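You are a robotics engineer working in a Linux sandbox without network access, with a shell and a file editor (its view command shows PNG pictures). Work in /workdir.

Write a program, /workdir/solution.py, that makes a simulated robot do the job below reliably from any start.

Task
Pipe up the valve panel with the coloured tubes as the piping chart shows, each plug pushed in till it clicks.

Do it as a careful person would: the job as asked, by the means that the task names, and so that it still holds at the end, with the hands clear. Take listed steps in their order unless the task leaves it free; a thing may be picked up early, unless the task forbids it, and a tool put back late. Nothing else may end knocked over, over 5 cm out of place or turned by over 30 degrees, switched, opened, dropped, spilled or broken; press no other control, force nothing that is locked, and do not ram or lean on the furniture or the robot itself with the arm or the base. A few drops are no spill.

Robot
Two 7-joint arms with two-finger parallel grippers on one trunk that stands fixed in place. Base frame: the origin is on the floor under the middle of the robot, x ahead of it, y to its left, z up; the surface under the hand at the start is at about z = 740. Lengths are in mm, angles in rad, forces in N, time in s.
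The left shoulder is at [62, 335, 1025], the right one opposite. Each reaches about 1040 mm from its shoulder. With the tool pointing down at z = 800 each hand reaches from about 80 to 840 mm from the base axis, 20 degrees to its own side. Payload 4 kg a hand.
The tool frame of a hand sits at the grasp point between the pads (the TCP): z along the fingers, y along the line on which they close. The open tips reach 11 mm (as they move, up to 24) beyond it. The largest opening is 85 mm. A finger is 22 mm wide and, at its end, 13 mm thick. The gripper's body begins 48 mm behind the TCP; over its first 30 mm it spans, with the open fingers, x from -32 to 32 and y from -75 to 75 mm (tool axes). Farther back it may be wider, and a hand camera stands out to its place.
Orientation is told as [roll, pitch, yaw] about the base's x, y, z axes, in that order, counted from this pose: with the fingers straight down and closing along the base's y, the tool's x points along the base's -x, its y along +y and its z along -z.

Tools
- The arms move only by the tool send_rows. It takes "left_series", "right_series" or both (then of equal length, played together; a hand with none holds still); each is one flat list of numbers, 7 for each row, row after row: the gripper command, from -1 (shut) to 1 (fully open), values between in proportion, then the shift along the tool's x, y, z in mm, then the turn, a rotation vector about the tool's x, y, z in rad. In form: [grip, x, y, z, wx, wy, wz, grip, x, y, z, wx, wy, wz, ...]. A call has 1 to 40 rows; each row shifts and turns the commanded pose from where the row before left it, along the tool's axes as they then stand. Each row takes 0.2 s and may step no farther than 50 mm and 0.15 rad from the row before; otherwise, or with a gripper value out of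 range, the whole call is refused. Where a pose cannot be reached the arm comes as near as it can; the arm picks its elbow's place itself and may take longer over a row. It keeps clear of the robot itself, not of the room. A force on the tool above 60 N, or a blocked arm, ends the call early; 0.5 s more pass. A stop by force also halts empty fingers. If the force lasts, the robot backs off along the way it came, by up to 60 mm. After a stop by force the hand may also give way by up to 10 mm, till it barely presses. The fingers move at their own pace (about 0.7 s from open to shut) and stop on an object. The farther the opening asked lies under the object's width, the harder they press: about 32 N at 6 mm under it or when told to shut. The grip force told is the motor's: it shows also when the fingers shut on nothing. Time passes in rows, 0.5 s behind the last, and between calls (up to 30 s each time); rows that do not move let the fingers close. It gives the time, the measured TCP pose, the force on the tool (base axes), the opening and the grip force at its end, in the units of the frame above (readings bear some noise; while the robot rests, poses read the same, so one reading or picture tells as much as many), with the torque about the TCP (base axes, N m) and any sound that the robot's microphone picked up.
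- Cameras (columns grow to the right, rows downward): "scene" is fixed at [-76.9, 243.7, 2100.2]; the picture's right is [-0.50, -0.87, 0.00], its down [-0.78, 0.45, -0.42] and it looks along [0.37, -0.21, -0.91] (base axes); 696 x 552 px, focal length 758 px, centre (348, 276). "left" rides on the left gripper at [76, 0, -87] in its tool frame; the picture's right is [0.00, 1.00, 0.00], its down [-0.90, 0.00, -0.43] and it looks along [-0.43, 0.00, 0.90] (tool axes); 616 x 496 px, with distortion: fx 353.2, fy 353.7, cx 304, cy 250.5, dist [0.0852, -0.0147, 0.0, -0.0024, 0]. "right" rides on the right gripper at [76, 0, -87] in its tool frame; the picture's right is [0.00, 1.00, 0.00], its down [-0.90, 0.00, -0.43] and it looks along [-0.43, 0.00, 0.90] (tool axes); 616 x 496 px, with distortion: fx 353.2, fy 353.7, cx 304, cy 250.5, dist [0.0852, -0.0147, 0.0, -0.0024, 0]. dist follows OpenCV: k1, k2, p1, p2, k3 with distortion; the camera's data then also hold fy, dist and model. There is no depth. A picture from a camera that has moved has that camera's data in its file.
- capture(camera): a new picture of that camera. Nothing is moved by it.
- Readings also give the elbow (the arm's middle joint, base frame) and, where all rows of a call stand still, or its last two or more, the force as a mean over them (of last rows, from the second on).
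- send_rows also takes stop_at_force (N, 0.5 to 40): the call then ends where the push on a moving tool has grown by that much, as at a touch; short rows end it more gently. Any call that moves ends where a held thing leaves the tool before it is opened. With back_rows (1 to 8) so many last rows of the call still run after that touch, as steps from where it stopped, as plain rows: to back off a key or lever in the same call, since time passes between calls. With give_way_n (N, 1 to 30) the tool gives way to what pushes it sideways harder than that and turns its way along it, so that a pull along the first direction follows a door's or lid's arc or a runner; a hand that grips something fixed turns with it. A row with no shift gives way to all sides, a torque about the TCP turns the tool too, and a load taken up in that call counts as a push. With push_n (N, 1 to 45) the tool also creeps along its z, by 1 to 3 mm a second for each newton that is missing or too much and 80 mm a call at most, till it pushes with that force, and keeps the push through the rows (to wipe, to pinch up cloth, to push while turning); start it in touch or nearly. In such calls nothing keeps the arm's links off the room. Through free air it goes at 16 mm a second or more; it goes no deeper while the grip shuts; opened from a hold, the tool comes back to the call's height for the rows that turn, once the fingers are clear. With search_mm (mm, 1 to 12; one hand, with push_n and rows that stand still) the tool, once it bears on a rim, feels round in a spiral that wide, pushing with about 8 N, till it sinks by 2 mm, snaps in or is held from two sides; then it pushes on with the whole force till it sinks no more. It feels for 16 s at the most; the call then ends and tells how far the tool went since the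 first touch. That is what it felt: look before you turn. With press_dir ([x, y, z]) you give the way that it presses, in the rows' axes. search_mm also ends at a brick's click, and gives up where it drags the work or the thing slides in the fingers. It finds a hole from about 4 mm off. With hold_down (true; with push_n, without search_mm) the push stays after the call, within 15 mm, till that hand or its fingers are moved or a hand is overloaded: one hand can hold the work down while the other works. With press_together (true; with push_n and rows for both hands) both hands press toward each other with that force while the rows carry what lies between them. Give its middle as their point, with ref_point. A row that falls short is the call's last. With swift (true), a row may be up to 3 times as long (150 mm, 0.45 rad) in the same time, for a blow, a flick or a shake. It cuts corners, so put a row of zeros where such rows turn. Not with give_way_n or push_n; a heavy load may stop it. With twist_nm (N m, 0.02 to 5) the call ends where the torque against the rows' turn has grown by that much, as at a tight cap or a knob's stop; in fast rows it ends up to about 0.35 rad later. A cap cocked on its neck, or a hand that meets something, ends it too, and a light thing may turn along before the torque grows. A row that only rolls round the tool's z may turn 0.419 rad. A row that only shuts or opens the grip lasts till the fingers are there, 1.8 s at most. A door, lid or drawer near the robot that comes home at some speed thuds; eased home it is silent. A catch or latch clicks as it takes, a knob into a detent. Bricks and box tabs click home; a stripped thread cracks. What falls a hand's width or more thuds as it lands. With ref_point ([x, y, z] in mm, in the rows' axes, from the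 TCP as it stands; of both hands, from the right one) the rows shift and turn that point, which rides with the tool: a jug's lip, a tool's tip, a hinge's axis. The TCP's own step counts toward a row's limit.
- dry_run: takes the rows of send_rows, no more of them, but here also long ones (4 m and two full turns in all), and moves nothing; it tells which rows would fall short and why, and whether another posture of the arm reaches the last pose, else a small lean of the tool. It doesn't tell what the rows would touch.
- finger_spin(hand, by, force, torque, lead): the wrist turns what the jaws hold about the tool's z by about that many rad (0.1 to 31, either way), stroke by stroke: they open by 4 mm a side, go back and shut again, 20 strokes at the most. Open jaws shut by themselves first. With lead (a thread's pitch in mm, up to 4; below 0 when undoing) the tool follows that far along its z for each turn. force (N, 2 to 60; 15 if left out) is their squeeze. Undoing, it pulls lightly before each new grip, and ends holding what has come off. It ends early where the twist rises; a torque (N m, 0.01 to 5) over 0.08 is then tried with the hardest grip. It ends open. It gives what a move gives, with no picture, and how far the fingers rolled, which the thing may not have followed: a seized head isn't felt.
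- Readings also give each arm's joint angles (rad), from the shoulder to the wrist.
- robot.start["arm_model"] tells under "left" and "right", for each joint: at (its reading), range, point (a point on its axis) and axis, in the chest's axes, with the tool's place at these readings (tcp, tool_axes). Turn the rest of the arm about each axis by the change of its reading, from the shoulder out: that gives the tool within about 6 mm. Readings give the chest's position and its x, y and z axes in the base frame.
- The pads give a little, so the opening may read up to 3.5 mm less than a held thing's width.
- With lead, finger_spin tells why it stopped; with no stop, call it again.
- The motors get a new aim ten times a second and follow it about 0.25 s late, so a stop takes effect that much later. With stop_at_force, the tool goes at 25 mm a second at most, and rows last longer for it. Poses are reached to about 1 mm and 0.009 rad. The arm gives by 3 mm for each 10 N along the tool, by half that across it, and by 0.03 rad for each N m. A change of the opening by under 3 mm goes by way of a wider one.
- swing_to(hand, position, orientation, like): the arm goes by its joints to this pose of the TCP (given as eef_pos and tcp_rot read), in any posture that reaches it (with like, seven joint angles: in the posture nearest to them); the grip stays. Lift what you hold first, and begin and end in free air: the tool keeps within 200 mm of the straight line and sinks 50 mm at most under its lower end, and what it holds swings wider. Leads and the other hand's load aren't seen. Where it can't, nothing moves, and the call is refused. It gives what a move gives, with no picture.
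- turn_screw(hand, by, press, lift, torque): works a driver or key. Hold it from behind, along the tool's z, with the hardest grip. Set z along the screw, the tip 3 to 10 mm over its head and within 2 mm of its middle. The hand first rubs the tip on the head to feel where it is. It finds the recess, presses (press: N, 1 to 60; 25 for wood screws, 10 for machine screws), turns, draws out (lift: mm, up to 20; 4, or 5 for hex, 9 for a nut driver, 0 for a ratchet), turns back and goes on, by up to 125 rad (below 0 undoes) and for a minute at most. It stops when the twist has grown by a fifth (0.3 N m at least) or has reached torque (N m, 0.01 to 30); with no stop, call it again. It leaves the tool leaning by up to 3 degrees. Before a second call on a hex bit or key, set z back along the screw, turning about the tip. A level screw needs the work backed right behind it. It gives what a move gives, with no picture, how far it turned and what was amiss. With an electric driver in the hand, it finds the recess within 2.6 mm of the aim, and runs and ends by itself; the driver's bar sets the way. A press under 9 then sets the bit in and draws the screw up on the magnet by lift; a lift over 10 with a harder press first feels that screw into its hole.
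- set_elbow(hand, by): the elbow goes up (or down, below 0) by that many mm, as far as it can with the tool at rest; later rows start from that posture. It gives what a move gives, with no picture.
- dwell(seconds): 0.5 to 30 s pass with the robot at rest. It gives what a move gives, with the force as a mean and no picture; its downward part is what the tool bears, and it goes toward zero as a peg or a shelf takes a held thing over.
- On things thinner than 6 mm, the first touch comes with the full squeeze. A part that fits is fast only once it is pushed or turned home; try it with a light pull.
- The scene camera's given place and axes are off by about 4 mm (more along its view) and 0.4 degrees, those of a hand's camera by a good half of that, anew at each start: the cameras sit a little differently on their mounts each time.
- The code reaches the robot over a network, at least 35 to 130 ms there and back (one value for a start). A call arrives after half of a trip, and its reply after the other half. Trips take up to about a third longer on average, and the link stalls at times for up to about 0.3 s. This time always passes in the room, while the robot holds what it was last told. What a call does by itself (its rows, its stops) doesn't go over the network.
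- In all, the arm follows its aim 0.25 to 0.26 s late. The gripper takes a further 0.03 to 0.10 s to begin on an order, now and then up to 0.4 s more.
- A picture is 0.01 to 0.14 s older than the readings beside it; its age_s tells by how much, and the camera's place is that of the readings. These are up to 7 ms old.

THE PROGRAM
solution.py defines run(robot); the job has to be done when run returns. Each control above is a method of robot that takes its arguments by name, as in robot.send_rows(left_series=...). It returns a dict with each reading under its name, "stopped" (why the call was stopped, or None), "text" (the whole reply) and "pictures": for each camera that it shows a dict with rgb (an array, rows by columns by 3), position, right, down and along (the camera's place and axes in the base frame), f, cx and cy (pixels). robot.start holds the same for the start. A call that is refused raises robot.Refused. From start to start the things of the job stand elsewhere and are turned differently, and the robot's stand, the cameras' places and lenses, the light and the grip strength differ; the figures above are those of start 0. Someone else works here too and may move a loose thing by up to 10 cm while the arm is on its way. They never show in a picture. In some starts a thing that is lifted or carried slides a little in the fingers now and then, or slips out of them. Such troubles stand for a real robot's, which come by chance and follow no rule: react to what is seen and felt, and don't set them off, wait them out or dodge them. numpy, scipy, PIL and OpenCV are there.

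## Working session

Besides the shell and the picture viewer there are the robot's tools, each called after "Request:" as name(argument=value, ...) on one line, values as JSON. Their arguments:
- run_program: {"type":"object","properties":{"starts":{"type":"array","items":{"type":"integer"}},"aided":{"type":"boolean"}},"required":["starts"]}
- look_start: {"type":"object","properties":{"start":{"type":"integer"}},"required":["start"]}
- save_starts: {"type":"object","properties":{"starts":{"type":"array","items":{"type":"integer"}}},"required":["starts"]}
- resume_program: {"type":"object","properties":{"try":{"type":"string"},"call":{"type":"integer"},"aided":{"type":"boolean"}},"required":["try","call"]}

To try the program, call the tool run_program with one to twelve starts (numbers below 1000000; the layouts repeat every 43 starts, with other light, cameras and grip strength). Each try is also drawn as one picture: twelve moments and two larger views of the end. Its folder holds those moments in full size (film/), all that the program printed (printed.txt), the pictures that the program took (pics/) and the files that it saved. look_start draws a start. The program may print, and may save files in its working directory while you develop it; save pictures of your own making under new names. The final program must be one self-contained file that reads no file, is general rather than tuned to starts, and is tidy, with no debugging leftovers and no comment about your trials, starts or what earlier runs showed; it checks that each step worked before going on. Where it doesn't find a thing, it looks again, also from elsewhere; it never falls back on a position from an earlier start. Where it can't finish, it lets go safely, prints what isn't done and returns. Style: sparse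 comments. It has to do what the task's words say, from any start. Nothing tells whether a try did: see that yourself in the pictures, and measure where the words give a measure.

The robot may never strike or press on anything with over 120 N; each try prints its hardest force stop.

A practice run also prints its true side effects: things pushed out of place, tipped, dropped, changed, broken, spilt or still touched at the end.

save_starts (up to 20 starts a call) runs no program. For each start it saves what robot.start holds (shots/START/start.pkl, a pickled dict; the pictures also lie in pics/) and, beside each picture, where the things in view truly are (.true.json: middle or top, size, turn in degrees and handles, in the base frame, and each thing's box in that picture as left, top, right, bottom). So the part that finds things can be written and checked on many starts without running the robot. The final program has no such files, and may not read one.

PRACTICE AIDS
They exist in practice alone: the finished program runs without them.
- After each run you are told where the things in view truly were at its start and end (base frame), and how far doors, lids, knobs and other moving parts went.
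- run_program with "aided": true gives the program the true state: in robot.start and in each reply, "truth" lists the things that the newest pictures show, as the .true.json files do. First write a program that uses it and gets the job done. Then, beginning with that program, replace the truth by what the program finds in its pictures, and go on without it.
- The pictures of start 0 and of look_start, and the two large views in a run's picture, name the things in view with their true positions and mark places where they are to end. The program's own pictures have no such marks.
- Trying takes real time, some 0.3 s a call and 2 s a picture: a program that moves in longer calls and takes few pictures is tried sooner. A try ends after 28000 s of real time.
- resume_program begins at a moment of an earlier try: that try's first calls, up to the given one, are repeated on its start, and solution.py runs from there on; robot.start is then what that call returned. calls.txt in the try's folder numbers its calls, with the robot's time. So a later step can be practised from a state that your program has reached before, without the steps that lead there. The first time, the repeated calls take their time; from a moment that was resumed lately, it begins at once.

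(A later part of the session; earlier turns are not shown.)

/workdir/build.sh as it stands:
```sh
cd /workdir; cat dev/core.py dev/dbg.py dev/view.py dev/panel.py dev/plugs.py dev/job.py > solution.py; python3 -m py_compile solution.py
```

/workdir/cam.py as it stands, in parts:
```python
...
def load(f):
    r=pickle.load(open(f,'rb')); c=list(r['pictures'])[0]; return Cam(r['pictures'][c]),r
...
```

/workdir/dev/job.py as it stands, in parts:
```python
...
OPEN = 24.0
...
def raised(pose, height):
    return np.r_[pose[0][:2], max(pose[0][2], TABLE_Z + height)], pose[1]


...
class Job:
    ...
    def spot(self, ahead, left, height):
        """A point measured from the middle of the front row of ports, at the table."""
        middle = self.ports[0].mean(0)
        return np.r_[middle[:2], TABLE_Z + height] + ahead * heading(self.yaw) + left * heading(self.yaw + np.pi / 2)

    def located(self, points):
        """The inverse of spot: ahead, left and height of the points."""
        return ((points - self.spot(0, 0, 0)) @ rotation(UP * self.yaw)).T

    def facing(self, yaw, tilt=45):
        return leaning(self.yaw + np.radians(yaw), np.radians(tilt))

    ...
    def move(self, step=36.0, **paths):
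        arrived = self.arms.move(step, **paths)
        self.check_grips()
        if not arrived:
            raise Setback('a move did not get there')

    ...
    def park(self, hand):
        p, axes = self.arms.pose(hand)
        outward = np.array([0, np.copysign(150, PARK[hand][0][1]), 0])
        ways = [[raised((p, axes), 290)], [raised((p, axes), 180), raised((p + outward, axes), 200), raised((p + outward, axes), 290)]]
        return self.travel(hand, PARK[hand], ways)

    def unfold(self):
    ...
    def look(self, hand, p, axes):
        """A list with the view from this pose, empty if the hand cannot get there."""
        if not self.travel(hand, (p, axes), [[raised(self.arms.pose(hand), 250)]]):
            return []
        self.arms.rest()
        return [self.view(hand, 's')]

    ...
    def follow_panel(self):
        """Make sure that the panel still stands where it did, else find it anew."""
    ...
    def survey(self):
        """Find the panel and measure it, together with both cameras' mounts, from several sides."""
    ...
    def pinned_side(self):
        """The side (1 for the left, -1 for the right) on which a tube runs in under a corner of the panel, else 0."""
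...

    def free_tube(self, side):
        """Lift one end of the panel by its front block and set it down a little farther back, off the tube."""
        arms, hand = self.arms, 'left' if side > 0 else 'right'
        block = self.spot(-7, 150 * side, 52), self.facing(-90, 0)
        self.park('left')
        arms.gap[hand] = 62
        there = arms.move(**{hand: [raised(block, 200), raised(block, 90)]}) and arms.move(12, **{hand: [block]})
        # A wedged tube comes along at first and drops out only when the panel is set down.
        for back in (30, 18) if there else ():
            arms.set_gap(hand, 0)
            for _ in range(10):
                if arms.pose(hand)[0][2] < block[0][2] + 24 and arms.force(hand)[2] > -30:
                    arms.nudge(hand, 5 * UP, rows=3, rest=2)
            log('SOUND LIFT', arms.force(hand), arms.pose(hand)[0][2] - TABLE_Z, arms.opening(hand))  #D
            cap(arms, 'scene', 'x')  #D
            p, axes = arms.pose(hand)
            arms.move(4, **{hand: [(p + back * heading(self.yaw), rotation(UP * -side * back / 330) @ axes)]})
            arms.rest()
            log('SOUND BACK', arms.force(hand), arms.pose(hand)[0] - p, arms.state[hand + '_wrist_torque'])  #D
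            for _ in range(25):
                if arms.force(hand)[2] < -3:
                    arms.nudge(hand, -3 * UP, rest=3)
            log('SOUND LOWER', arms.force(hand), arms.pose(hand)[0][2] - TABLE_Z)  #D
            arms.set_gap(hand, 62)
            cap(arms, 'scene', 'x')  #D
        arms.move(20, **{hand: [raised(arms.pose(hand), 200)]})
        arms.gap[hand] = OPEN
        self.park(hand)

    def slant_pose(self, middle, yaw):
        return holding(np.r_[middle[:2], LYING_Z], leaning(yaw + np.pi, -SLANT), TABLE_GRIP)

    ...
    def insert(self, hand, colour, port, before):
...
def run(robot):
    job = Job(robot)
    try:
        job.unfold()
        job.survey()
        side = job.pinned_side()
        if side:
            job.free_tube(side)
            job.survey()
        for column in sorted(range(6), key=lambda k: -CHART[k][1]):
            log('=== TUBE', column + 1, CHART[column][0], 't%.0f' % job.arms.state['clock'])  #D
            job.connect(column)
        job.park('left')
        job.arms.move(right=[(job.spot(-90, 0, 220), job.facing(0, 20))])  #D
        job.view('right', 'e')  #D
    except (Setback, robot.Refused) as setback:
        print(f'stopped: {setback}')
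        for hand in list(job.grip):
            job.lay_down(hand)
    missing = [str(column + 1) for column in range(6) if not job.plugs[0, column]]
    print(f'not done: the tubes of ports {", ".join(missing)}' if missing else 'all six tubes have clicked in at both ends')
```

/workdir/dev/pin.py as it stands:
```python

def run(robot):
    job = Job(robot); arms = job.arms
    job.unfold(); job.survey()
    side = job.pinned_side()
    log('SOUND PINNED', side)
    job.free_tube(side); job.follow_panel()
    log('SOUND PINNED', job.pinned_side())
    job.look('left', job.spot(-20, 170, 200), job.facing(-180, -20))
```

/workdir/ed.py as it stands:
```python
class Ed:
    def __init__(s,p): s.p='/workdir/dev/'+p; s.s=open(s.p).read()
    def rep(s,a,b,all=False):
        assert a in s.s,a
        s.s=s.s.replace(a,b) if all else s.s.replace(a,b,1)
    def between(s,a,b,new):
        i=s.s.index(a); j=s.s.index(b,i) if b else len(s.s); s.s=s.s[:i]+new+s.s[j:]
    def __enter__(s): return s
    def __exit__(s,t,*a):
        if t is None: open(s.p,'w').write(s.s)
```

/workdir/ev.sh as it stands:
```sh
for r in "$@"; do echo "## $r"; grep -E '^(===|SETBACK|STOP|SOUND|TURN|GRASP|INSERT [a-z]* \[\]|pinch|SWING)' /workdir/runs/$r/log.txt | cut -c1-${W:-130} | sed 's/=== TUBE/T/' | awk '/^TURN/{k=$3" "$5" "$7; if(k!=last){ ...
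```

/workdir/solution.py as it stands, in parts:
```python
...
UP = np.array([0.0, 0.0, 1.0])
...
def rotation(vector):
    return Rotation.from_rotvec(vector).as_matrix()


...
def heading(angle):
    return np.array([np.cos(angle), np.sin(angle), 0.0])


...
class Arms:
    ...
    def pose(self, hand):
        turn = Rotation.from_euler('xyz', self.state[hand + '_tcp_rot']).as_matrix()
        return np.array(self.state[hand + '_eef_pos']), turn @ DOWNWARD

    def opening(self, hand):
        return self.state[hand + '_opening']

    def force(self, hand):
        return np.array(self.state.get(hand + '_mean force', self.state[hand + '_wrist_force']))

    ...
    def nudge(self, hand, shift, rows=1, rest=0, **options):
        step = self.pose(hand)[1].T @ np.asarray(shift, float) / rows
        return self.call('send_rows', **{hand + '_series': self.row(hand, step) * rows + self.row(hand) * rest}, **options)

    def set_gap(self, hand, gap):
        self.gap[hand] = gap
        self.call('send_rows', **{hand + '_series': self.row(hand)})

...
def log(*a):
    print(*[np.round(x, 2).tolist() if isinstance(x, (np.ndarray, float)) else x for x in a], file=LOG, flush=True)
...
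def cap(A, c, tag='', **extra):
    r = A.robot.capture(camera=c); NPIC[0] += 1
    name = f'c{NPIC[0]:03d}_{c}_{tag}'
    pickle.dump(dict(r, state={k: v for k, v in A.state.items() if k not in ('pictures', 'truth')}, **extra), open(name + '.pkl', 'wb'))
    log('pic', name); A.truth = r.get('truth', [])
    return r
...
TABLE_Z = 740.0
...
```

Request:
run_program(starts=[15,58,101])

```text
start 15: the program ran to its end; ended at 216 s after 154 calls; force stops 0; side effects: none; picture: runs/034_start15/film.png
truly, at the start (base frame, mm): yellow tube middle [274.0, 11.0, 743.0]; yellow plug middle [259.0, 154.0, 746.0], turned -102.0 degrees; yellow plug middle [288.0, -132.0, 746.0], turned -115.0 degrees; yellow tube middle [292.0, 132.0, 743.0]; yellow plug middle [294.0, 275.0, 746.0], turned -109.0 degrees; yellow plug middle [289.0, -12.0, 746.0], turned -122.0 degrees; blue tube middle [319.0, -65.0, 743.0]; blue plug middle [327.0, 78.0, 746.0], turned -132.0 degrees; blue plug middle [311.0, -209.0, 746.0], turned -70.0 degrees; blue tube middle [355.0, 78.0, 743.0]; blue plug middle [346.0, 221.0, 746.0], turned -126.0 degrees; blue plug middle [364.0, -65.0, 746.0], turned -63.0 degrees; red tube middle [378.0, -28.0, 743.0]; red plug middle [388.0, 115.0, 746.0], turned -106.0 degrees; red plug middle [367.0, -171.0, 746.0], turned -126.0 degrees; red tube middle [452.0, 120.0, 744.0]
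truly, at the end (base frame, mm): yellow tube middle [274.0, 11.0, 743.0]; yellow plug middle [259.0, 154.0, 746.0], turned -102.0 degrees; yellow plug middle [288.0, -132.0, 746.0], turned -115.0 degrees; yellow tube middle [292.0, 132.0, 743.0]; yellow plug middle [294.0, 275.0, 746.0], turned -109.0 degrees; yellow plug middle [289.0, -12.0, 746.0], turned -122.0 degrees; blue tube middle [319.0, -65.0, 743.0]; blue plug middle [327.0, 78.0, 746.0], turned -132.0 degrees; blue plug middle [311.0, -209.0, 746.0], turned -70.0 degrees; blue tube middle [355.0, 78.0, 743.0]; blue plug middle [346.0, 221.0, 746.0], turned -126.0 degrees; blue plug middle [364.0, -65.0, 746.0], turned -63.0 degrees; red tube middle [378.0, -28.0, 743.0]; red plug middle [388.0, 115.0, 746.0], turned -71.0 degrees; red plug middle [367.0, -171.0, 746.0], turned -162.0 degrees; red tube middle [455.0, 129.0, 745.0]

start 58: the program ran to its end; ended at 327 s after 237 calls; force stops 0; side effects: none; picture: runs/034_start58/film.png
truly, at the start (base frame, mm): yellow tube middle [274.0, 11.0, 743.0]; yellow plug middle [259.0, 154.0, 746.0], turned -102.0 degrees; yellow plug middle [288.0, -132.0, 746.0], turned -115.0 degrees; yellow tube middle [292.0, 132.0, 743.0]; yellow plug middle [294.0, 275.0, 746.0], turned -109.0 degrees; yellow plug middle [289.0, -12.0, 746.0], turned -122.0 degrees; blue tube middle [319.0, -65.0, 743.0]; blue plug middle [327.0, 78.0, 746.0], turned -132.0 degrees; blue plug middle [311.0, -209.0, 746.0], turned -70.0 degrees; blue tube middle [355.0, 78.0, 743.0]; blue plug middle [346.0, 221.0, 746.0], turned -126.0 degrees; blue plug middle [364.0, -65.0, 746.0], turned -63.0 degrees; red tube middle [378.0, -28.0, 743.0];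 red plug middle [388.0, 115.0, 746.0], turned -106.0 degrees; red plug middle [367.0, -171.0, 746.0], turned -126.0 degrees; red tube middle [452.0, 120.0, 744.0]
truly, at the end (base frame, mm): yellow tube middle [274.0, 11.0, 743.0]; yellow plug middle [259.0, 154.0, 746.0], turned -102.0 degrees; yellow tube middle [292.0, 132.0, 743.0]; yellow plug middle [294.0, 275.0, 746.0], turned -109.0 degrees; yellow plug middle [289.0, -12.0, 746.0], turned -122.0 degrees; blue tube middle [319.0, -65.0, 743.0]; blue plug middle [327.0, 78.0, 746.0], turned -132.0 degrees; blue plug middle [311.0, -209.0, 746.0], turned -70.0 degrees; blue tube middle [355.0, 78.0, 743.0]; blue plug middle [346.0, 221.0, 746.0], turned -126.0 degrees; blue plug middle [364.0, -65.0, 746.0], turned -63.0 degrees; red tube middle [378.0, -28.0, 743.0]; red plug middle [388.0, 115.0, 746.0], turned -67.0 degrees; red plug middle [367.0, -171.0, 746.0], turned -165.0 degrees; red tube middle [450.0, 143.0, 745.0]; red plug middle [491.0, 272.0, 747.0], turned -157.0 degrees

start 101: the program ran to its end; ended at 366 s after 258 calls; force stops 0; side effects: none; picture: runs/034_start101/film.png
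truly, at the start (base frame, mm): yellow tube middle [274.0, 11.0, 743.0]; yellow plug middle [259.0, 154.0, 746.0], turned -102.0 degrees; yellow plug middle [288.0, -132.0, 746.0], turned -115.0 degrees; yellow tube middle [292.0, 132.0, 743.0]; yellow plug middle [294.0, 275.0, 746.0], turned -109.0 degrees; yellow plug middle [289.0, -12.0, 746.0], turned -122.0 degrees; blue tube middle [319.0, -65.0, 743.0]; blue plug middle [327.0, 78.0, 746.0], turned -132.0 degrees; blue plug middle [311.0, -209.0, 746.0], turned -70.0 degrees; blue tube middle [355.0, 78.0, 743.0]; blue plug middle [346.0, 221.0, 746.0], turned -126.0 degrees; blue plug middle [364.0, -65.0, 746.0], turned -63.0 degrees; red tube middle [378.0, -28.0, 743.0]; red plug middle [388.0, 115.0, 746.0], turned -106.0 degrees; red plug middle [367.0, -171.0, 746.0], turned -126.0 degrees; red tube middle [452.0, 120.0, 744.0]
truly, at the end (base frame, mm): yellow tube middle [274.0, 11.0, 743.0]; yellow plug middle [259.0, 154.0, 746.0], turned -102.0 degrees; yellow plug middle [288.0, -132.0, 746.0], turned -115.0 degrees; yellow tube middle [292.0, 132.0, 743.0]; yellow plug middle [294.0, 275.0, 746.0], turned -109.0 degrees; yellow plug middle [289.0, -12.0, 746.0], turned -122.0 degrees; blue tube middle [319.0, -65.0, 743.0]; blue plug middle [327.0, 78.0, 746.0], turned -132.0 degrees; blue plug middle [311.0, -209.0, 746.0], turned -70.0 degrees; blue tube middle [355.0, 78.0, 743.0]; blue plug middle [346.0, 221.0, 746.0], turned -126.0 degrees; blue plug middle [364.0, -65.0, 746.0], turned -63.0 degrees; red tube middle [378.0, -28.0, 743.0]; red plug middle [388.0, 115.0, 746.0], turned -106.0 degrees; red plug middle [367.0, -171.0, 746.0], turned -126.0 degrees; red tube middle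 [476.0, 132.0, 743.0]
```

```bash
cd /workdir; W=90 sh ev.sh 034_start15 034_start58 034_start101; python3 - <<'E'
import pickle,glob,cv2,numpy as np
rows=[]
for s in (15,58,101):
    fs=sorted(glob.glob(f'runs/034_start{s}/c*_x.pkl'))
    ims=[cv2.resize((255*(list(pickle.load(open(f,'rb'))['pictures'].values())[0]['rgb'][235:345,290:430,::-1][::-1,::-1]/255.)**0.7).astype(np.uint8),None,fx=1.5,fy=1.5) for f in fs]
    rows+= [np.hstack(ims[0::2]),np.hstack(ims[1::2]),np.zeros((8,210*8,3),np.uint8)]
cv2.imwrite('v/a.png',np.vstack(rows))
E
```

```text
## 034_start15
SOUND BACK [-5.36, 6.05, -17.93] [522.2, 186.0, 84.6] [0.09, 0.07, -1.13]
STOP t95 stopped in row 5 (left hand): the held thing left the tool; the commanded pose is
SOUND BACK [0.1, -0.07, -0.15] [493.2, 179.1, 94.2] [-0.01, -0.01, 0.04]
STOP t111 stopped in row 4 (left hand): the held thing left the tool; the commanded pose i
SOUND BACK [-0.08, -0.15, 0.04] [529.1, 181.8, 82.5] [-0.01, 0.0, -0.03]
STOP t126 stopped in row 1 (left hand): the held thing left the tool; the commanded pose i
SOUND BACK [-0.13, -0.19, -0.28] [491.0, 180.6, 80.4] [0.0, 0.03, 0.03]
STOP t150 stopped in row 4 (left hand): the held thing left the tool; the commanded pose i
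SOUND BACK [0.24, -0.29, 0.28] [528.7, 181.3, 81.8] [0.03, 0.01, 0.02]
STOP t165 stopped in row 1 (left hand): the held thing left the tool; the commanded pose i
SOUND BACK [-0.39, 0.19, -0.03] [490.6, 179.5, 80.7] [-0.01, 0.0, 0.03]
STOP t188 stopped in row 4 (left hand): the held thing left the tool; the commanded pose i
SOUND BACK [0.26, 0.03, -0.07] [526.3, 182.8, 80.9] [-0.01, 0.02, -0.01]
STOP t203 stopped in row 1 (left hand): the held thing left the tool; the commanded pose i
SOUND BACK [-0.34, -0.19, 0.03] [489.0, 179.4, 80.5] [0.01, 0.01, 0.0]

## 034_start58
SOUND BACK [-5.09, 6.59, -18.22] [522.0, 185.6, 78.6] [0.04, 0.06, -1.1]
STOP t97 stopped in row 5 (left hand): the held thing left the tool; the commanded pose is
SOUND BACK [0.14, 0.07, 0.07] [492.5, 178.5, 93.5] [0.0, -0.02, 0.0]
SOUND BACK [-4.69, 6.63, -18.1] [524.4, 184.6, 91.9] [0.13, 0.07, -1.04]
SOUND BACK [2.12, -8.57, -21.58] [494.0, 172.7, 83.7] [-0.24, 0.16, -0.42]
SOUND BACK [-4.78, 4.13, -18.79] [522.4, 185.0, 83.4] [0.05, 0.08, -1.11]
SOUND BACK [2.5, -8.13, -21.45] [493.1, 172.6, 82.8] [-0.27, 0.18, -0.39]
SOUND BACK [-5.18, 6.05, -18.85] [524.1, 185.2, 79.1] [0.1, 0.1, -1.16]
SOUND BACK [3.22, -7.53, -21.99] [498.1, 173.9, 85.4] [-0.18, -0.07, 0.15]

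## 034_start101
SOUND BACK [-7.41, 8.13, -17.32] [524.6, 185.0, 80.6] [0.03, 0.18, -1.62]
SOUND BACK [4.42, -7.37, -21.0] [494.1, 175.0, 81.4] [-0.26, 0.04, 0.27]
SOUND BACK [-6.73, 8.39, -17.26] [525.0, 185.8, 92.6] [0.07, 0.27, -1.53]
SOUND BACK [2.89, -7.3, -21.59] [490.9, 173.3, 81.3] [-0.16, -0.17, -0.22]
SOUND BACK [-7.3, 5.94, -18.91] [524.4, 184.6, 83.0] [0.1, 0.24, -1.69]
SOUND BACK [4.5, -8.03, -21.19] [497.4, 172.0, 86.3] [-0.35, -0.29, 0.23]
SOUND BACK [-6.21, 7.95, -18.32] [526.0, 182.7, 84.0] [-0.02, 0.14, -1.22]
SOUND BACK [3.14, -7.66, -22.06] [494.4, 173.4, 84.4] [-0.38, 0.26, 0.0]
```

View /workdir/v/a.png

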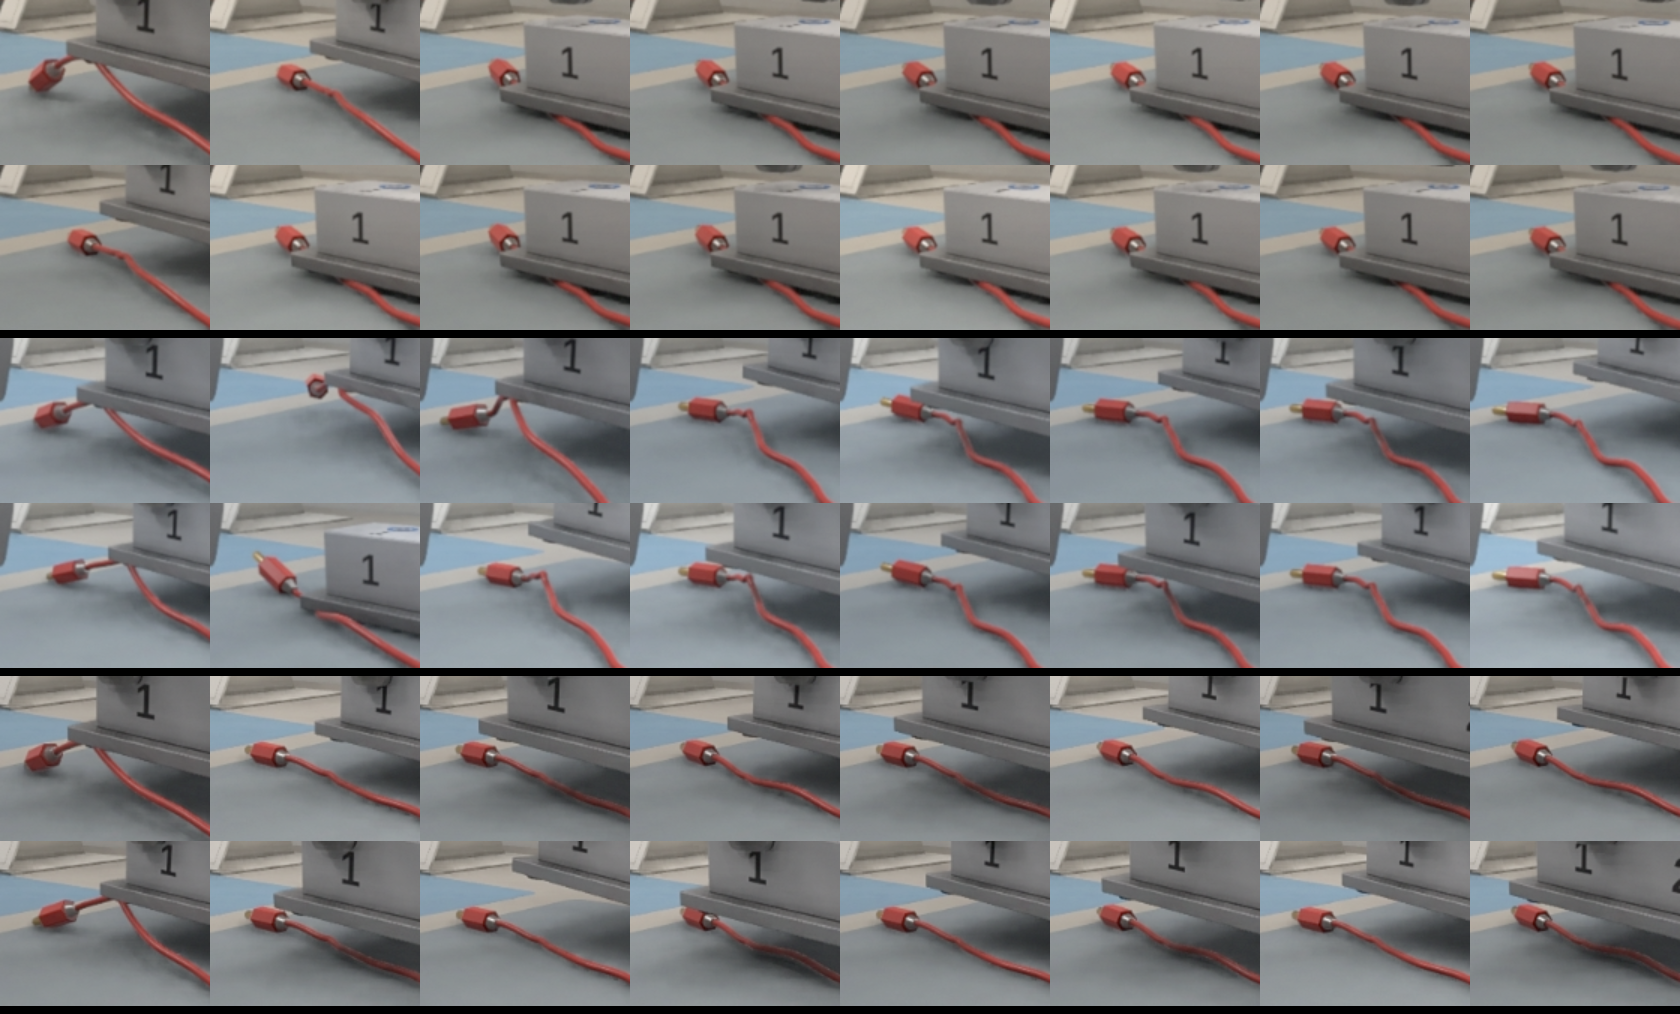

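```bash
cd /workdir; python3 - <<'E'
import sys; sys.path.insert(0,'/workdir')
from ed import Ed
with Ed('job.py') as e:
    e.between("    def free_tube(self", "    def slant_pose(self", '''    def free_tube(self, side, back):
        """Hold one end of the panel up, jog it so that a caught tube drops off, and set it down so far back."""
        arms, hand = self.arms, 'left' if side > 0 else 'right'
        block, pivot = (self.spot(-7, 165 * side, 42), self.facing(-90, 0)), self.spot(45, -175 * side, 0)

        def held(height, ahead):
            turn = rotation(UP * -side * ahead / 340) @ rotation(heading(self.yaw) * side * height / 340)
            return pivot + turn @ (block[0] - pivot), turn @ block[1]

        self.park('left')
        arms.gap[hand] = 62
        if arms.move(**{hand: [raised(block, 200), raised(block, 90)]}) and arms.move(10, **{hand: [block]}):
            arms.set_gap(hand, 0)
            jog = [held(38, back - 45), held(38, back - 25)]
            for path in [[held(38, 0)]] + [jog * 2] * 8 + [[held(38, back)], [held(5, back)]]:
                if arms.opening(hand) > 35:
                    arms.move(3, **{hand: path})
                log('SOUND JOG', arms.force(hand), self.located(arms.pose(hand)[0]), arms.opening(hand), arms.state[hand + '_wrist_torque'])  #D
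                cap(arms, hand, 'x')  #D
            for _ in range(15):
                if arms.force(hand)[2] < -3:
                    arms.nudge(hand, -2.5 * UP, rest=3)
            log('SOUND LOWER', arms.force(hand), arms.pose(hand)[0][2] - TABLE_Z)  #D
            arms.set_gap(hand, 62)
        arms.move(20, **{hand: [raised(arms.pose(hand), 200)]})
        arms.gap[hand] = OPEN
        self.park(hand)

''')
    e.rep("""        side = job.pinned_side()
        if side:
            job.free_tube(side)
            job.survey()
""","""        for back in (45, 0, 0):
            side = job.pinned_side()
            if not side:
                break
            job.free_tube(side, back)
            job.survey()
""")
E
sed -i 's/job.free_tube(side);/job.free_tube(side, 45);/' dev/pin.py; sh build.sh && cat dev/pin.py >> solution.py
```

```text
(no output)
```

Request:
run_program(starts=[15,58,101])

```text
start 15: the program ran to its end; ended at 151 s after 116 calls; force stops 0; side effects: none; picture: runs/035_start15/film.png
truly, at the start (base frame, mm): yellow tube middle [274.0, 11.0, 743.0]; yellow plug middle [259.0, 154.0, 746.0], turned -102.0 degrees; yellow plug middle [288.0, -132.0, 746.0], turned -115.0 degrees; yellow tube middle [292.0, 132.0, 743.0]; yellow plug middle [294.0, 275.0, 746.0], turned -109.0 degrees; yellow plug middle [289.0, -12.0, 746.0], turned -122.0 degrees; blue tube middle [319.0, -65.0, 743.0]; blue plug middle [327.0, 78.0, 746.0], turned -132.0 degrees; blue plug middle [311.0, -209.0, 746.0], turned -70.0 degrees; blue tube middle [355.0, 78.0, 743.0]; blue plug middle [346.0, 221.0, 746.0], turned -126.0 degrees; blue plug middle [364.0, -65.0, 746.0], turned -63.0 degrees; red tube middle [378.0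, -28.0, 743.0]; red plug middle [388.0, 115.0, 746.0], turned -106.0 degrees; red plug middle [367.0, -171.0, 746.0], turned -126.0 degrees; red tube middle [452.0, 120.0, 744.0]
truly, at the end (base frame, mm): yellow tube middle [274.0, 11.0, 743.0]; yellow plug middle [259.0, 154.0, 746.0], turned -102.0 degrees; yellow plug middle [288.0, -132.0, 746.0], turned -115.0 degrees; yellow tube middle [292.0, 132.0, 743.0]; yellow plug middle [294.0, 275.0, 746.0], turned -109.0 degrees; yellow plug middle [289.0, -12.0, 746.0], turned -122.0 degrees; blue tube middle [319.0, -65.0, 743.0]; blue plug middle [327.0, 78.0, 746.0], turned -132.0 degrees; blue plug middle [311.0, -209.0, 746.0], turned -70.0 degrees; blue tube middle [355.0, 78.0, 743.0]; blue plug middle [346.0, 221.0, 746.0], turned -126.0 degrees; blue plug middle [364.0, -65.0, 746.0], turned -63.0 degrees; red tube middle [378.0, -28.0, 743.0]; red plug middle [388.0, 115.0, 746.0], turned -106.0 degrees; red plug middle [367.0, -171.0, 746.0], turned -126.0 degrees; red tube middle [423.0, 129.0, 745.0]

start 58: the program ran to its end; ended at 161 s after 121 calls; force stops 0; side effects: none; picture: runs/035_start58/film.png
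truly, at the start (base frame, mm): yellow tube middle [274.0, 11.0, 743.0]; yellow plug middle [259.0, 154.0, 746.0], turned -102.0 degrees; yellow plug middle [288.0, -132.0, 746.0], turned -115.0 degrees; yellow tube middle [292.0, 132.0, 743.0]; yellow plug middle [294.0, 275.0, 746.0], turned -109.0 degrees; yellow plug middle [289.0, -12.0, 746.0], turned -122.0 degrees; blue tube middle [319.0, -65.0, 743.0]; blue plug middle [327.0, 78.0, 746.0], turned -132.0 degrees; blue plug middle [311.0, -209.0, 746.0], turned -70.0 degrees; blue tube middle [355.0, 78.0, 743.0]; blue plug middle [346.0, 221.0, 746.0], turned -126.0 degrees; blue plug middle [364.0, -65.0, 746.0], turned -63.0 degrees; red tube middle [378.0, -28.0, 743.0]; red plug middle [388.0, 115.0, 746.0], turned -106.0 degrees; red plug middle [367.0, -171.0, 746.0], turned -126.0 degrees; red tube middle [452.0, 120.0, 744.0]
truly, at the end (base frame, mm): yellow tube middle [274.0, 11.0, 743.0]; yellow plug middle [259.0, 154.0, 746.0], turned -102.0 degrees; yellow plug middle [288.0, -132.0, 746.0], turned -115.0 degrees; yellow tube middle [292.0, 132.0, 743.0]; yellow plug middle [294.0, 275.0, 746.0], turned -109.0 degrees; yellow plug middle [289.0, -12.0, 746.0], turned -122.0 degrees; blue tube middle [319.0, -65.0, 743.0]; blue plug middle [327.0, 78.0, 746.0], turned -132.0 degrees; blue plug middle [311.0, -209.0, 746.0], turned -70.0 degrees; blue tube middle [355.0, 78.0, 743.0]; blue plug middle [346.0, 221.0, 746.0], turned -126.0 degrees; blue plug middle [364.0, -65.0, 746.0], turned -63.0 degrees; red tube middle [378.0, -28.0, 743.0]; red plug middle [388.0, 115.0, 746.0], turned -106.0 degrees; red plug middle [367.0, -171.0, 746.0], turned -126.0 degrees; red tube middle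 [462.0, 123.0, 744.0]

start 101: the program ran to its end; ended at 206 s after 135 calls; force stops 0; side effects: none; picture: runs/035_start101/film.png
truly, at the start (base frame, mm): yellow tube middle [274.0, 11.0, 743.0]; yellow plug middle [259.0, 154.0, 746.0], turned -102.0 degrees; yellow plug middle [288.0, -132.0, 746.0], turned -115.0 degrees; yellow tube middle [292.0, 132.0, 743.0]; yellow plug middle [294.0, 275.0, 746.0], turned -109.0 degrees; yellow plug middle [289.0, -12.0, 746.0], turned -122.0 degrees; blue tube middle [319.0, -65.0, 743.0]; blue plug middle [327.0, 78.0, 746.0], turned -132.0 degrees; blue plug middle [311.0, -209.0, 746.0], turned -70.0 degrees; blue tube middle [355.0, 78.0, 743.0]; blue plug middle [346.0, 221.0, 746.0], turned -126.0 degrees; blue plug middle [364.0, -65.0, 746.0], turned -63.0 degrees; red tube middle [378.0, -28.0, 743.0]; red plug middle [388.0, 115.0, 746.0], turned -106.0 degrees; red plug middle [367.0, -171.0, 746.0], turned -126.0 degrees; red tube middle [452.0, 120.0, 744.0]
truly, at the end (base frame, mm): yellow tube middle [274.0, 11.0, 743.0]; yellow plug middle [259.0, 154.0, 746.0], turned -102.0 degrees; yellow plug middle [288.0, -132.0, 746.0], turned -115.0 degrees; yellow tube middle [292.0, 132.0, 743.0]; yellow plug middle [294.0, 275.0, 746.0], turned -109.0 degrees; yellow plug middle [289.0, -12.0, 746.0], turned -122.0 degrees; blue tube middle [319.0, -65.0, 743.0]; blue plug middle [327.0, 78.0, 746.0], turned -132.0 degrees; blue plug middle [311.0, -209.0, 746.0], turned -70.0 degrees; blue tube middle [355.0, 78.0, 743.0]; blue plug middle [346.0, 221.0, 746.0], turned -126.0 degrees; blue plug middle [364.0, -65.0, 746.0], turned -63.0 degrees; red tube middle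 [378.0, -28.0, 743.0]; red plug middle [388.0, 115.0, 746.0], turned -106.0 degrees; red plug middle [367.0, -171.0, 746.0], turned -126.0 degrees; red tube middle [483.0, 140.0, 744.0]
```

```bash
cd /workdir; W=120 sh ev.sh 035_start15 035_start58 035_start101; python3 - <<'E'
import pickle,glob,cv2,numpy as np
rows=[]
for s in (15,58,101):
    fs=sorted(glob.glob(f'runs/035_start{s}/c*_x.pkl'))+sorted(glob.glob(f'runs/035_start{s}/c*_s.pkl'))[-1:]
    ims=[cv2.resize(list(pickle.load(open(f,'rb'))['pictures'].values())[0]['rgb'][0:330,130:370,::-1],None,fx=.6,fy=.6) for f in fs]
    rows+= [np.hstack(ims)]
cv2.imwrite('v/a.png',np.vstack(rows))
E
```

```text
## 035_start15
SOUND PINNED 1
SOUND JOG [1.7, 5.1, -10.4] [-8.29, 160.31, 58.7] 43.7 [-0.03, -0.43, 0.13]
SOUND JOG [-0.4, 5.8, -17.9] [12.58, 162.06, 83.1] 43.7 [0.04, -0.23, 0.11]
SOUND JOG [-1.0, 7.8, -16.7] [11.83, 161.41, 78.6] 43.7 [0.01, -0.06, 0.14]
STOP t115 stopped in row 5 (left hand): the held thing left the tool; the commanded pose is now the measured one
SOUND JOG [-0.4, -0.3, -1.6] [11.54, 152.91, 90.3] 0.0 [0.02, 0.0, 0.04]
SOUND JOG [-0.4, -0.3, -1.6] [11.54, 152.91, 90.3] 0.0 [0.02, 0.0, 0.04]
SOUND JOG [-0.4, -0.3, -1.6] [11.54, 152.91, 90.3] 0.0 [0.02, 0.0, 0.04]
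SOUND JOG [-0.4, -0.3, -1.6] [11.54, 152.91, 90.3] 0.0 [0.02, 0.0, 0.04]
SOUND JOG [-0.4, -0.3, -1.6] [11.54, 152.91, 90.3] 0.0 [0.02, 0.0, 0.04]
SOUND JOG [-0.4, -0.3, -1.6] [11.54, 152.91, 90.3] 0.0 [0.02, 0.0, 0.04]
SOUND JOG [-0.4, -0.3, -1.6] [11.54, 152.91, 90.3] 0.0 [0.02, 0.0, 0.04]
SOUND JOG [-0.4, -0.3, -1.6] [11.54, 152.91, 90.3] 0.0 [0.02, 0.0, 0.04]
SOUND LOWER [-0.4, -0.3, -1.6] 90.3
SOUND MOVED [565.52, 24.7, 0.02]
SOUND PINNED 0

## 035_start58
SOUND PINNED 1
SOUND JOG [1.4, 3.5, -18.1] [-8.83, 160.22, 59.2] 44.0 [-0.04, -0.49, 0.35]
SOUND JOG [-1.3, 6.1, -16.9] [13.37, 162.52, 85.8] 44.0 [0.06, 0.05, 0.39]
SOUND JOG [-1.0, 6.6, -16.2] [12.56, 160.87, 81.0] 44.0 [0.13, -0.1, 0.41]
STOP t123 stopped in row 31 (left hand): the held thing left the tool; the commanded pose is now the measured one
SOUND JOG [0.1, -0.1, -1.0] [15.43, 152.96, 91.0] 0.0 [-0.01, 0.03, 0.05]
SOUND JOG [0.1, -0.1, -1.0] [15.43, 152.96, 91.0] 0.0 [-0.01, 0.03, 0.05]
SOUND JOG [0.1, -0.1, -1.0] [15.43, 152.96, 91.0] 0.0 [-0.01, 0.03, 0.05]
SOUND JOG [0.1, -0.1, -1.0] [15.43, 152.96, 91.0] 0.0 [-0.01, 0.03, 0.05]
SOUND JOG [0.1, -0.1, -1.0] [15.43, 152.96, 91.0] 0.0 [-0.01, 0.03, 0.05]
SOUND JOG [0.1, -0.1, -1.0] [15.43, 152.96, 91.0] 0.0 [-0.01, 0.03, 0.05]
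SOUND JOG [0.1, -0.1, -1.0] [15.43, 152.96, 91.0] 0.0 [-0.01, 0.03, 0.05]
SOUND JOG [0.1, -0.1, -1.0] [15.43, 152.96, 91.0] 0.0 [-0.01, 0.03, 0.05]
SOUND LOWER [0.1, -0.1, -1.0] 91.0
SOUND MOVED [561.92, 27.02, 0.02]
SOUND PINNED 1

## 035_start101
SOUND PINNED 1
SOUND JOG [-1.1, 2.9, -18.1] [-8.34, 160.14, 59.8] 44.0 [-0.17, -0.5, 0.3]
SOUND JOG [1.0, 6.9, -17.3] [13.18, 162.69, 85.5] 44.0 [-0.09, -0.47, 0.33]
SOUND JOG [-1.0, 8.1, -17.5] [12.94, 162.11, 79.3] 44.0 [-0.1, -0.51, 0.56]
SOUND JOG [-1.3, 7.9, -16.8] [10.76, 160.95, 80.8] 44.0 [0.08, -0.39, 0.4]
SOUND JOG [-1.9, 7.5, -16.5] [14.46, 160.8, 78.8] 44.0 [0.02, -0.32, 0.3]
SOUND JOG [-2.7, 7.8, -16.4] [12.48, 159.63, 82.1] 44.0 [-0.03, -0.36, 0.34]
SOUND JOG [-0.9, 4.6, -16.6] [12.91, 158.7, 78.8] 44.0 [-0.12, -0.38, 0.3]
SOUND JOG [1.1, 1.7, -17.9] [12.18, 159.65, 79.3] 44.0 [-0.04, -0.29, 0.48]
SOUND JOG [0.0, 1.9, -18.0] [13.19, 159.88, 81.0] 44.0 [-0.14, -0.43, 0.41]
SOUND JOG [-0.4, 6.6, -17.6] [36.43, 165.53, 78.5] 44.0 [-0.17, -0.39, 0.32]
SOUND JOG [-6.8, 10.3, 10.0] [37.82, 169.84, 61.6] 44.0 [0.35, 0.43, 0.44]
SOUND LOWER [-6.8, 10.3, 10.0] 61.6
SOUND MOVED [576.35, 31.7, -0.06]
SOUND PINNED 1
```

View /workdir/v/a.png

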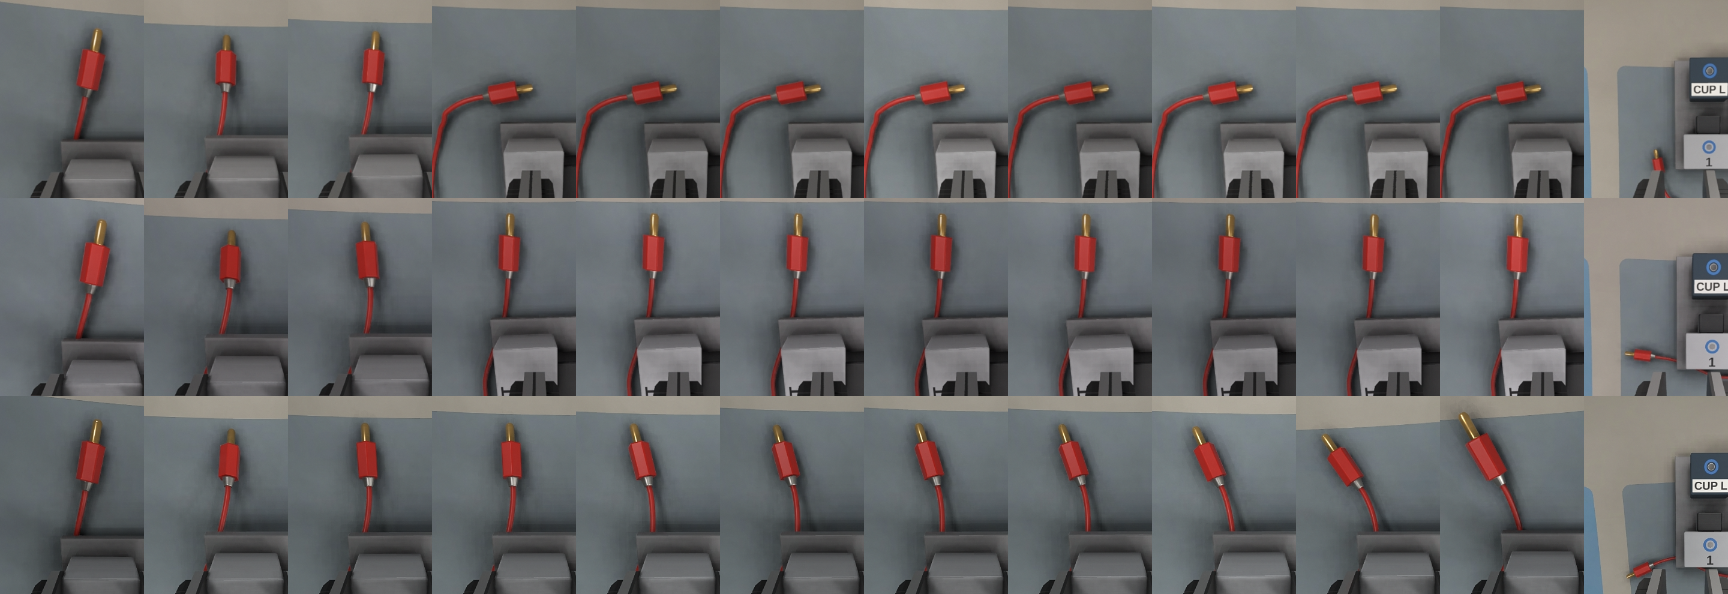

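```bash
cd /workdir; python3 - <<'E'
import sys; sys.path.insert(0,'/workdir')
from ed import Ed
with Ed('job.py') as e:
    e.between("    def free_tube(self", "    def slant_pose(self", '''    def free_tube(self, side, shifts):
        """Lift one end of the panel and jog it back by each shift in turn, so that a caught tube drops off."""
        arms, hand = self.arms, 'left' if side > 0 else 'right'
        p, axes = block = self.spot(-7, 165 * side, 42), self.facing(-90, 0)
        self.park('left')
        arms.gap[hand] = 62
        arms.move(**{hand: [raised(block, 200), raised(block, 90)]})
        for shift in shifts:
            if not arms.move(10, **{hand: [(p, axes)]}):
                break
            arms.set_gap(hand, 0)
            for _ in range(10):
                if arms.pose(hand)[0][2] < p[2] + 28 and arms.force(hand)[2] > -30:
                    arms.nudge(hand, 5 * UP, rows=3, rest=2)
            cap(arms, hand, 'x')  #D
            for _ in range(abs(shift) // 9):
                arms.nudge(hand, 9 * np.sign(shift) * heading(self.yaw), rows=3, rest=2)
            log('SOUND JOG', arms.force(hand), self.located(arms.pose(hand)[0]), arms.opening(hand), arms.state[hand + '_wrist_torque'])  #D
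            cap(arms, hand, 'x')  #D
            for _ in range(25):
                if arms.force(hand)[2] < -3:
                    arms.nudge(hand, -3 * UP, rest=3)
            log('SOUND LOWER', arms.force(hand), self.located(arms.pose(hand)[0]))  #D
            p, slipped = np.r_[arms.pose(hand)[0][:2], p[2]], arms.opening(hand) < 35
            arms.set_gap(hand, 62)
            if slipped:
                break
        arms.move(20, **{hand: [raised(arms.pose(hand), 200)]})
        arms.gap[hand] = OPEN
        self.park(hand)

''')
    e.rep("for back in (45, 0, 0):","for shifts in ([36, 18], [-54, 36, 18], [-54, 36, 18]):")
    e.rep("job.free_tube(side, back)","job.free_tube(side, shifts)")
E
cat > dev/pin.py <<'E'

def run(robot):
    job = Job(robot); arms = job.arms
    job.unfold(); job.survey()
    for shifts in ([36, 18], [-54, 36, 18], [-54, 36, 18]):
        side = job.pinned_side()
        log('SOUND PINNED', side)
        if not side: break
        job.free_tube(side, shifts); job.follow_panel()
    job.look('left', job.spot(-20, 170, 200), job.facing(-180, -20))
E
sh build.sh && cat dev/pin.py >> solution.py
```

```text
(no output)
```

Request:
run_program(starts=[15,58,101,144])

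```text
start 15: the program ran to its end; ended at 198 s after 143 calls; force stops 0; side effects: none; picture: runs/036_start15/film.png
truly, at the start (base frame, mm): yellow tube middle [274.0, 11.0, 743.0]; yellow plug middle [259.0, 154.0, 746.0], turned -102.0 degrees; yellow plug middle [288.0, -132.0, 746.0], turned -115.0 degrees; yellow tube middle [292.0, 132.0, 743.0]; yellow plug middle [294.0, 275.0, 746.0], turned -109.0 degrees; yellow plug middle [289.0, -12.0, 746.0], turned -122.0 degrees; blue tube middle [319.0, -65.0, 743.0]; blue plug middle [327.0, 78.0, 746.0], turned -132.0 degrees; blue plug middle [311.0, -209.0, 746.0], turned -70.0 degrees; blue tube middle [355.0, 78.0, 743.0]; blue plug middle [346.0, 221.0, 746.0], turned -126.0 degrees; blue plug middle [364.0, -65.0, 746.0], turned -63.0 degrees; red tube middle [378.0, -28.0, 743.0]; red plug middle [388.0, 115.0, 746.0], turned -106.0 degrees; red plug middle [367.0, -171.0, 746.0], turned -126.0 degrees; red tube middle [452.0, 120.0, 744.0]
truly, at the end (base frame, mm): yellow tube middle [274.0, 11.0, 743.0]; yellow plug middle [259.0, 154.0, 746.0], turned -102.0 degrees; yellow plug middle [288.0, -132.0, 746.0], turned -115.0 degrees; yellow tube middle [292.0, 132.0, 743.0]; yellow plug middle [294.0, 275.0, 746.0], turned -109.0 degrees; yellow plug middle [289.0, -12.0, 746.0], turned -122.0 degrees; blue tube middle [319.0, -65.0, 743.0]; blue plug middle [327.0, 78.0, 746.0], turned -132.0 degrees; blue plug middle [311.0, -209.0, 746.0], turned -70.0 degrees; blue tube middle [355.0, 78.0, 743.0]; blue plug middle [346.0, 221.0, 746.0], turned -126.0 degrees; blue plug middle [364.0, -65.0, 746.0], turned -63.0 degrees; red tube middle [378.0, -28.0,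 743.0]; red plug middle [388.0, 115.0, 746.0], turned -106.0 degrees; red plug middle [367.0, -171.0, 746.0], turned -126.0 degrees; red tube middle [467.0, 138.0, 744.0]

start 58: the program ran to its end; ended at 228 s after 172 calls; force stops 0; side effects: none; picture: runs/036_start58/film.png
truly, at the start (base frame, mm): yellow tube middle [274.0, 11.0, 743.0]; yellow plug middle [259.0, 154.0, 746.0], turned -102.0 degrees; yellow plug middle [288.0, -132.0, 746.0], turned -115.0 degrees; yellow tube middle [292.0, 132.0, 743.0]; yellow plug middle [294.0, 275.0, 746.0], turned -109.0 degrees; yellow plug middle [289.0, -12.0, 746.0], turned -122.0 degrees; blue tube middle [319.0, -65.0, 743.0]; blue plug middle [327.0, 78.0, 746.0], turned -132.0 degrees; blue plug middle [311.0, -209.0, 746.0], turned -70.0 degrees; blue tube middle [355.0, 78.0, 743.0]; blue plug middle [346.0, 221.0, 746.0], turned -126.0 degrees; blue plug middle [364.0, -65.0, 746.0], turned -63.0 degrees; red tube middle [378.0, -28.0, 743.0]; red plug middle [388.0, 115.0, 746.0], turned -106.0 degrees; red plug middle [367.0, -171.0, 746.0], turned -126.0 degrees; red tube middle [452.0, 120.0, 744.0]
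truly, at the end (base frame, mm): yellow tube middle [274.0, 11.0, 743.0]; yellow plug middle [259.0, 154.0, 746.0], turned -102.0 degrees; yellow plug middle [288.0, -132.0, 746.0], turned -115.0 degrees; yellow tube middle [292.0, 132.0, 743.0]; yellow plug middle [294.0, 275.0, 746.0], turned -109.0 degrees; yellow plug middle [289.0, -12.0, 746.0], turned -122.0 degrees; blue tube middle [319.0, -65.0, 743.0]; blue plug middle [327.0, 78.0, 746.0], turned -132.0 degrees; blue plug middle [311.0, -209.0, 746.0], turned -70.0 degrees; blue tube middle [355.0, 78.0, 743.0]; blue plug middle [346.0, 221.0, 746.0], turned -126.0 degrees; blue plug middle [364.0, -65.0, 746.0], turned -63.0 degrees; red tube middle [378.0, -28.0, 743.0]; red plug middle [388.0, 115.0, 746.0], turned -105.0 degrees; red plug middle [367.0, -171.0, 746.0], turned -127.0 degrees; red tube middle [466.0, 182.0, 744.0]

start 101: the program ran to its end; ended at 315 s after 233 calls; force stops 0; side effects: none; picture: runs/036_start101/film.png
truly, at the start (base frame, mm): yellow tube middle [274.0, 11.0, 743.0]; yellow plug middle [259.0, 154.0, 746.0], turned -102.0 degrees; yellow plug middle [288.0, -132.0, 746.0], turned -115.0 degrees; yellow tube middle [292.0, 132.0, 743.0]; yellow plug middle [294.0, 275.0, 746.0], turned -109.0 degrees; yellow plug middle [289.0, -12.0, 746.0], turned -122.0 degrees; blue tube middle [319.0, -65.0, 743.0]; blue plug middle [327.0, 78.0, 746.0], turned -132.0 degrees; blue plug middle [311.0, -209.0, 746.0], turned -70.0 degrees; blue tube middle [355.0, 78.0, 743.0]; blue plug middle [346.0, 221.0, 746.0], turned -126.0 degrees; blue plug middle [364.0, -65.0, 746.0], turned -63.0 degrees; red tube middle [378.0, -28.0, 743.0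]; red plug middle [388.0, 115.0, 746.0], turned -106.0 degrees; red plug middle [367.0, -171.0, 746.0], turned -126.0 degrees; red tube middle [452.0, 120.0, 744.0]
truly, at the end (base frame, mm): yellow tube middle [274.0, 11.0, 743.0]; yellow plug middle [259.0, 154.0, 746.0], turned -102.0 degrees; yellow plug middle [288.0, -132.0, 746.0], turned -115.0 degrees; yellow tube middle [292.0, 132.0, 743.0]; yellow plug middle [294.0, 275.0, 746.0], turned -109.0 degrees; yellow plug middle [289.0, -12.0, 746.0], turned -122.0 degrees; blue tube middle [319.0, -65.0, 743.0]; blue plug middle [327.0, 78.0, 746.0], turned -132.0 degrees; blue plug middle [311.0, -209.0, 746.0], turned -70.0 degrees; blue tube middle [354.0, 76.0, 743.0]; blue plug middle [332.0, 217.0, 746.0], turned -120.0 degrees; blue plug middle [364.0, -67.0, 746.0], turned -26.0 degrees; red tube middle [370.0, -27.0, 743.0]; red plug middle [359.0, 116.0, 746.0], turned -160.0 degrees; red plug middle [367.0, -170.0, 746.0], turned 150.0 degrees; red tube middle [383.0, 119.0, 744.0]

start 144: the program crashed; ended at 181 s after 132 calls; force stops 0; side effects: twin cup0 tipped; twin cup1 tipped; twin cup0 was pushed out of place; suction gripper leaflet was pushed out of place; air panel was pushed out of place; twin cup1 was pushed out of place; picture: runs/036_start144/film.png
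truly, at the start (base frame, mm): yellow tube middle [274.0, 11.0, 743.0]; yellow plug middle [259.0, 154.0, 746.0], turned -102.0 degrees; yellow plug middle [288.0, -132.0, 746.0], turned -115.0 degrees; yellow tube middle [292.0, 132.0, 743.0]; yellow plug middle [294.0, 275.0, 746.0], turned -109.0 degrees; yellow plug middle [289.0, -12.0, 746.0], turned -122.0 degrees; blue tube middle [319.0, -66.0, 743.0]; blue plug middle [327.0, 78.0, 746.0], turned -132.0 degrees; blue plug middle [311.0, -209.0, 746.0], turned -70.0 degrees; blue tube middle [355.0, 78.0, 743.0]; blue plug middle [346.0, 221.0, 746.0], turned -126.0 degrees; blue plug middle [364.0, -65.0, 746.0], turned -63.0 degrees; red tube middle [378.0, -28.0, 743.0]; red plug middle [388.0, 115.0, 746.0], turned -106.0 degrees; red plug middle [367.0, -171.0, 746.0], turned -126.0 degrees; red tube middle [452.0, 120.0, 744.0]
truly, at the end (base frame, mm): yellow tube middle [274.0, 11.0, 743.0]; yellow plug middle [259.0, 154.0, 746.0], turned -102.0 degrees; yellow plug middle [288.0, -132.0, 746.0], turned -115.0 degrees; yellow tube middle [292.0, 132.0, 743.0]; yellow plug middle [294.0, 275.0, 746.0], turned -109.0 degrees; yellow plug middle [289.0, -12.0, 746.0], turned -122.0 degrees; blue tube middle [319.0, -66.0, 743.0]; blue plug middle [327.0, 78.0, 746.0], turned -132.0 degrees; blue plug middle [311.0, -209.0, 746.0], turned -70.0 degrees; blue tube middle [355.0, 78.0, 743.0]; blue plug middle [346.0, 221.0, 746.0], turned -126.0 degrees; blue plug middle [364.0, -65.0, 746.0], turned -63.0 degrees; red tube middle [378.0, -28.0, 743.0]; red plug middle [388.0, 115.0, 746.0], turned -106.0 degrees; red plug middle [367.0, -171.0, 746.0], turned -126.0 degrees; red tube middle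 [455.0, 153.0, 744.0]
Traceback (most recent call last):
  File "solution.py", line 1217, in run
    job.free_tube(side, shifts); job.follow_panel()
                                 ~~~~~~~~~~~~~~~~^^
  File "solution.py", line 660, in follow_panel
    self.search_panel(views)
    ~~~~~~~~~~~~~~~~~^^^^^^^
  File "solution.py", line 649, in search_panel
    raise Setback('the valve panel is not in sight')
<run_path>.Setback: the valve panel is not in sight
```

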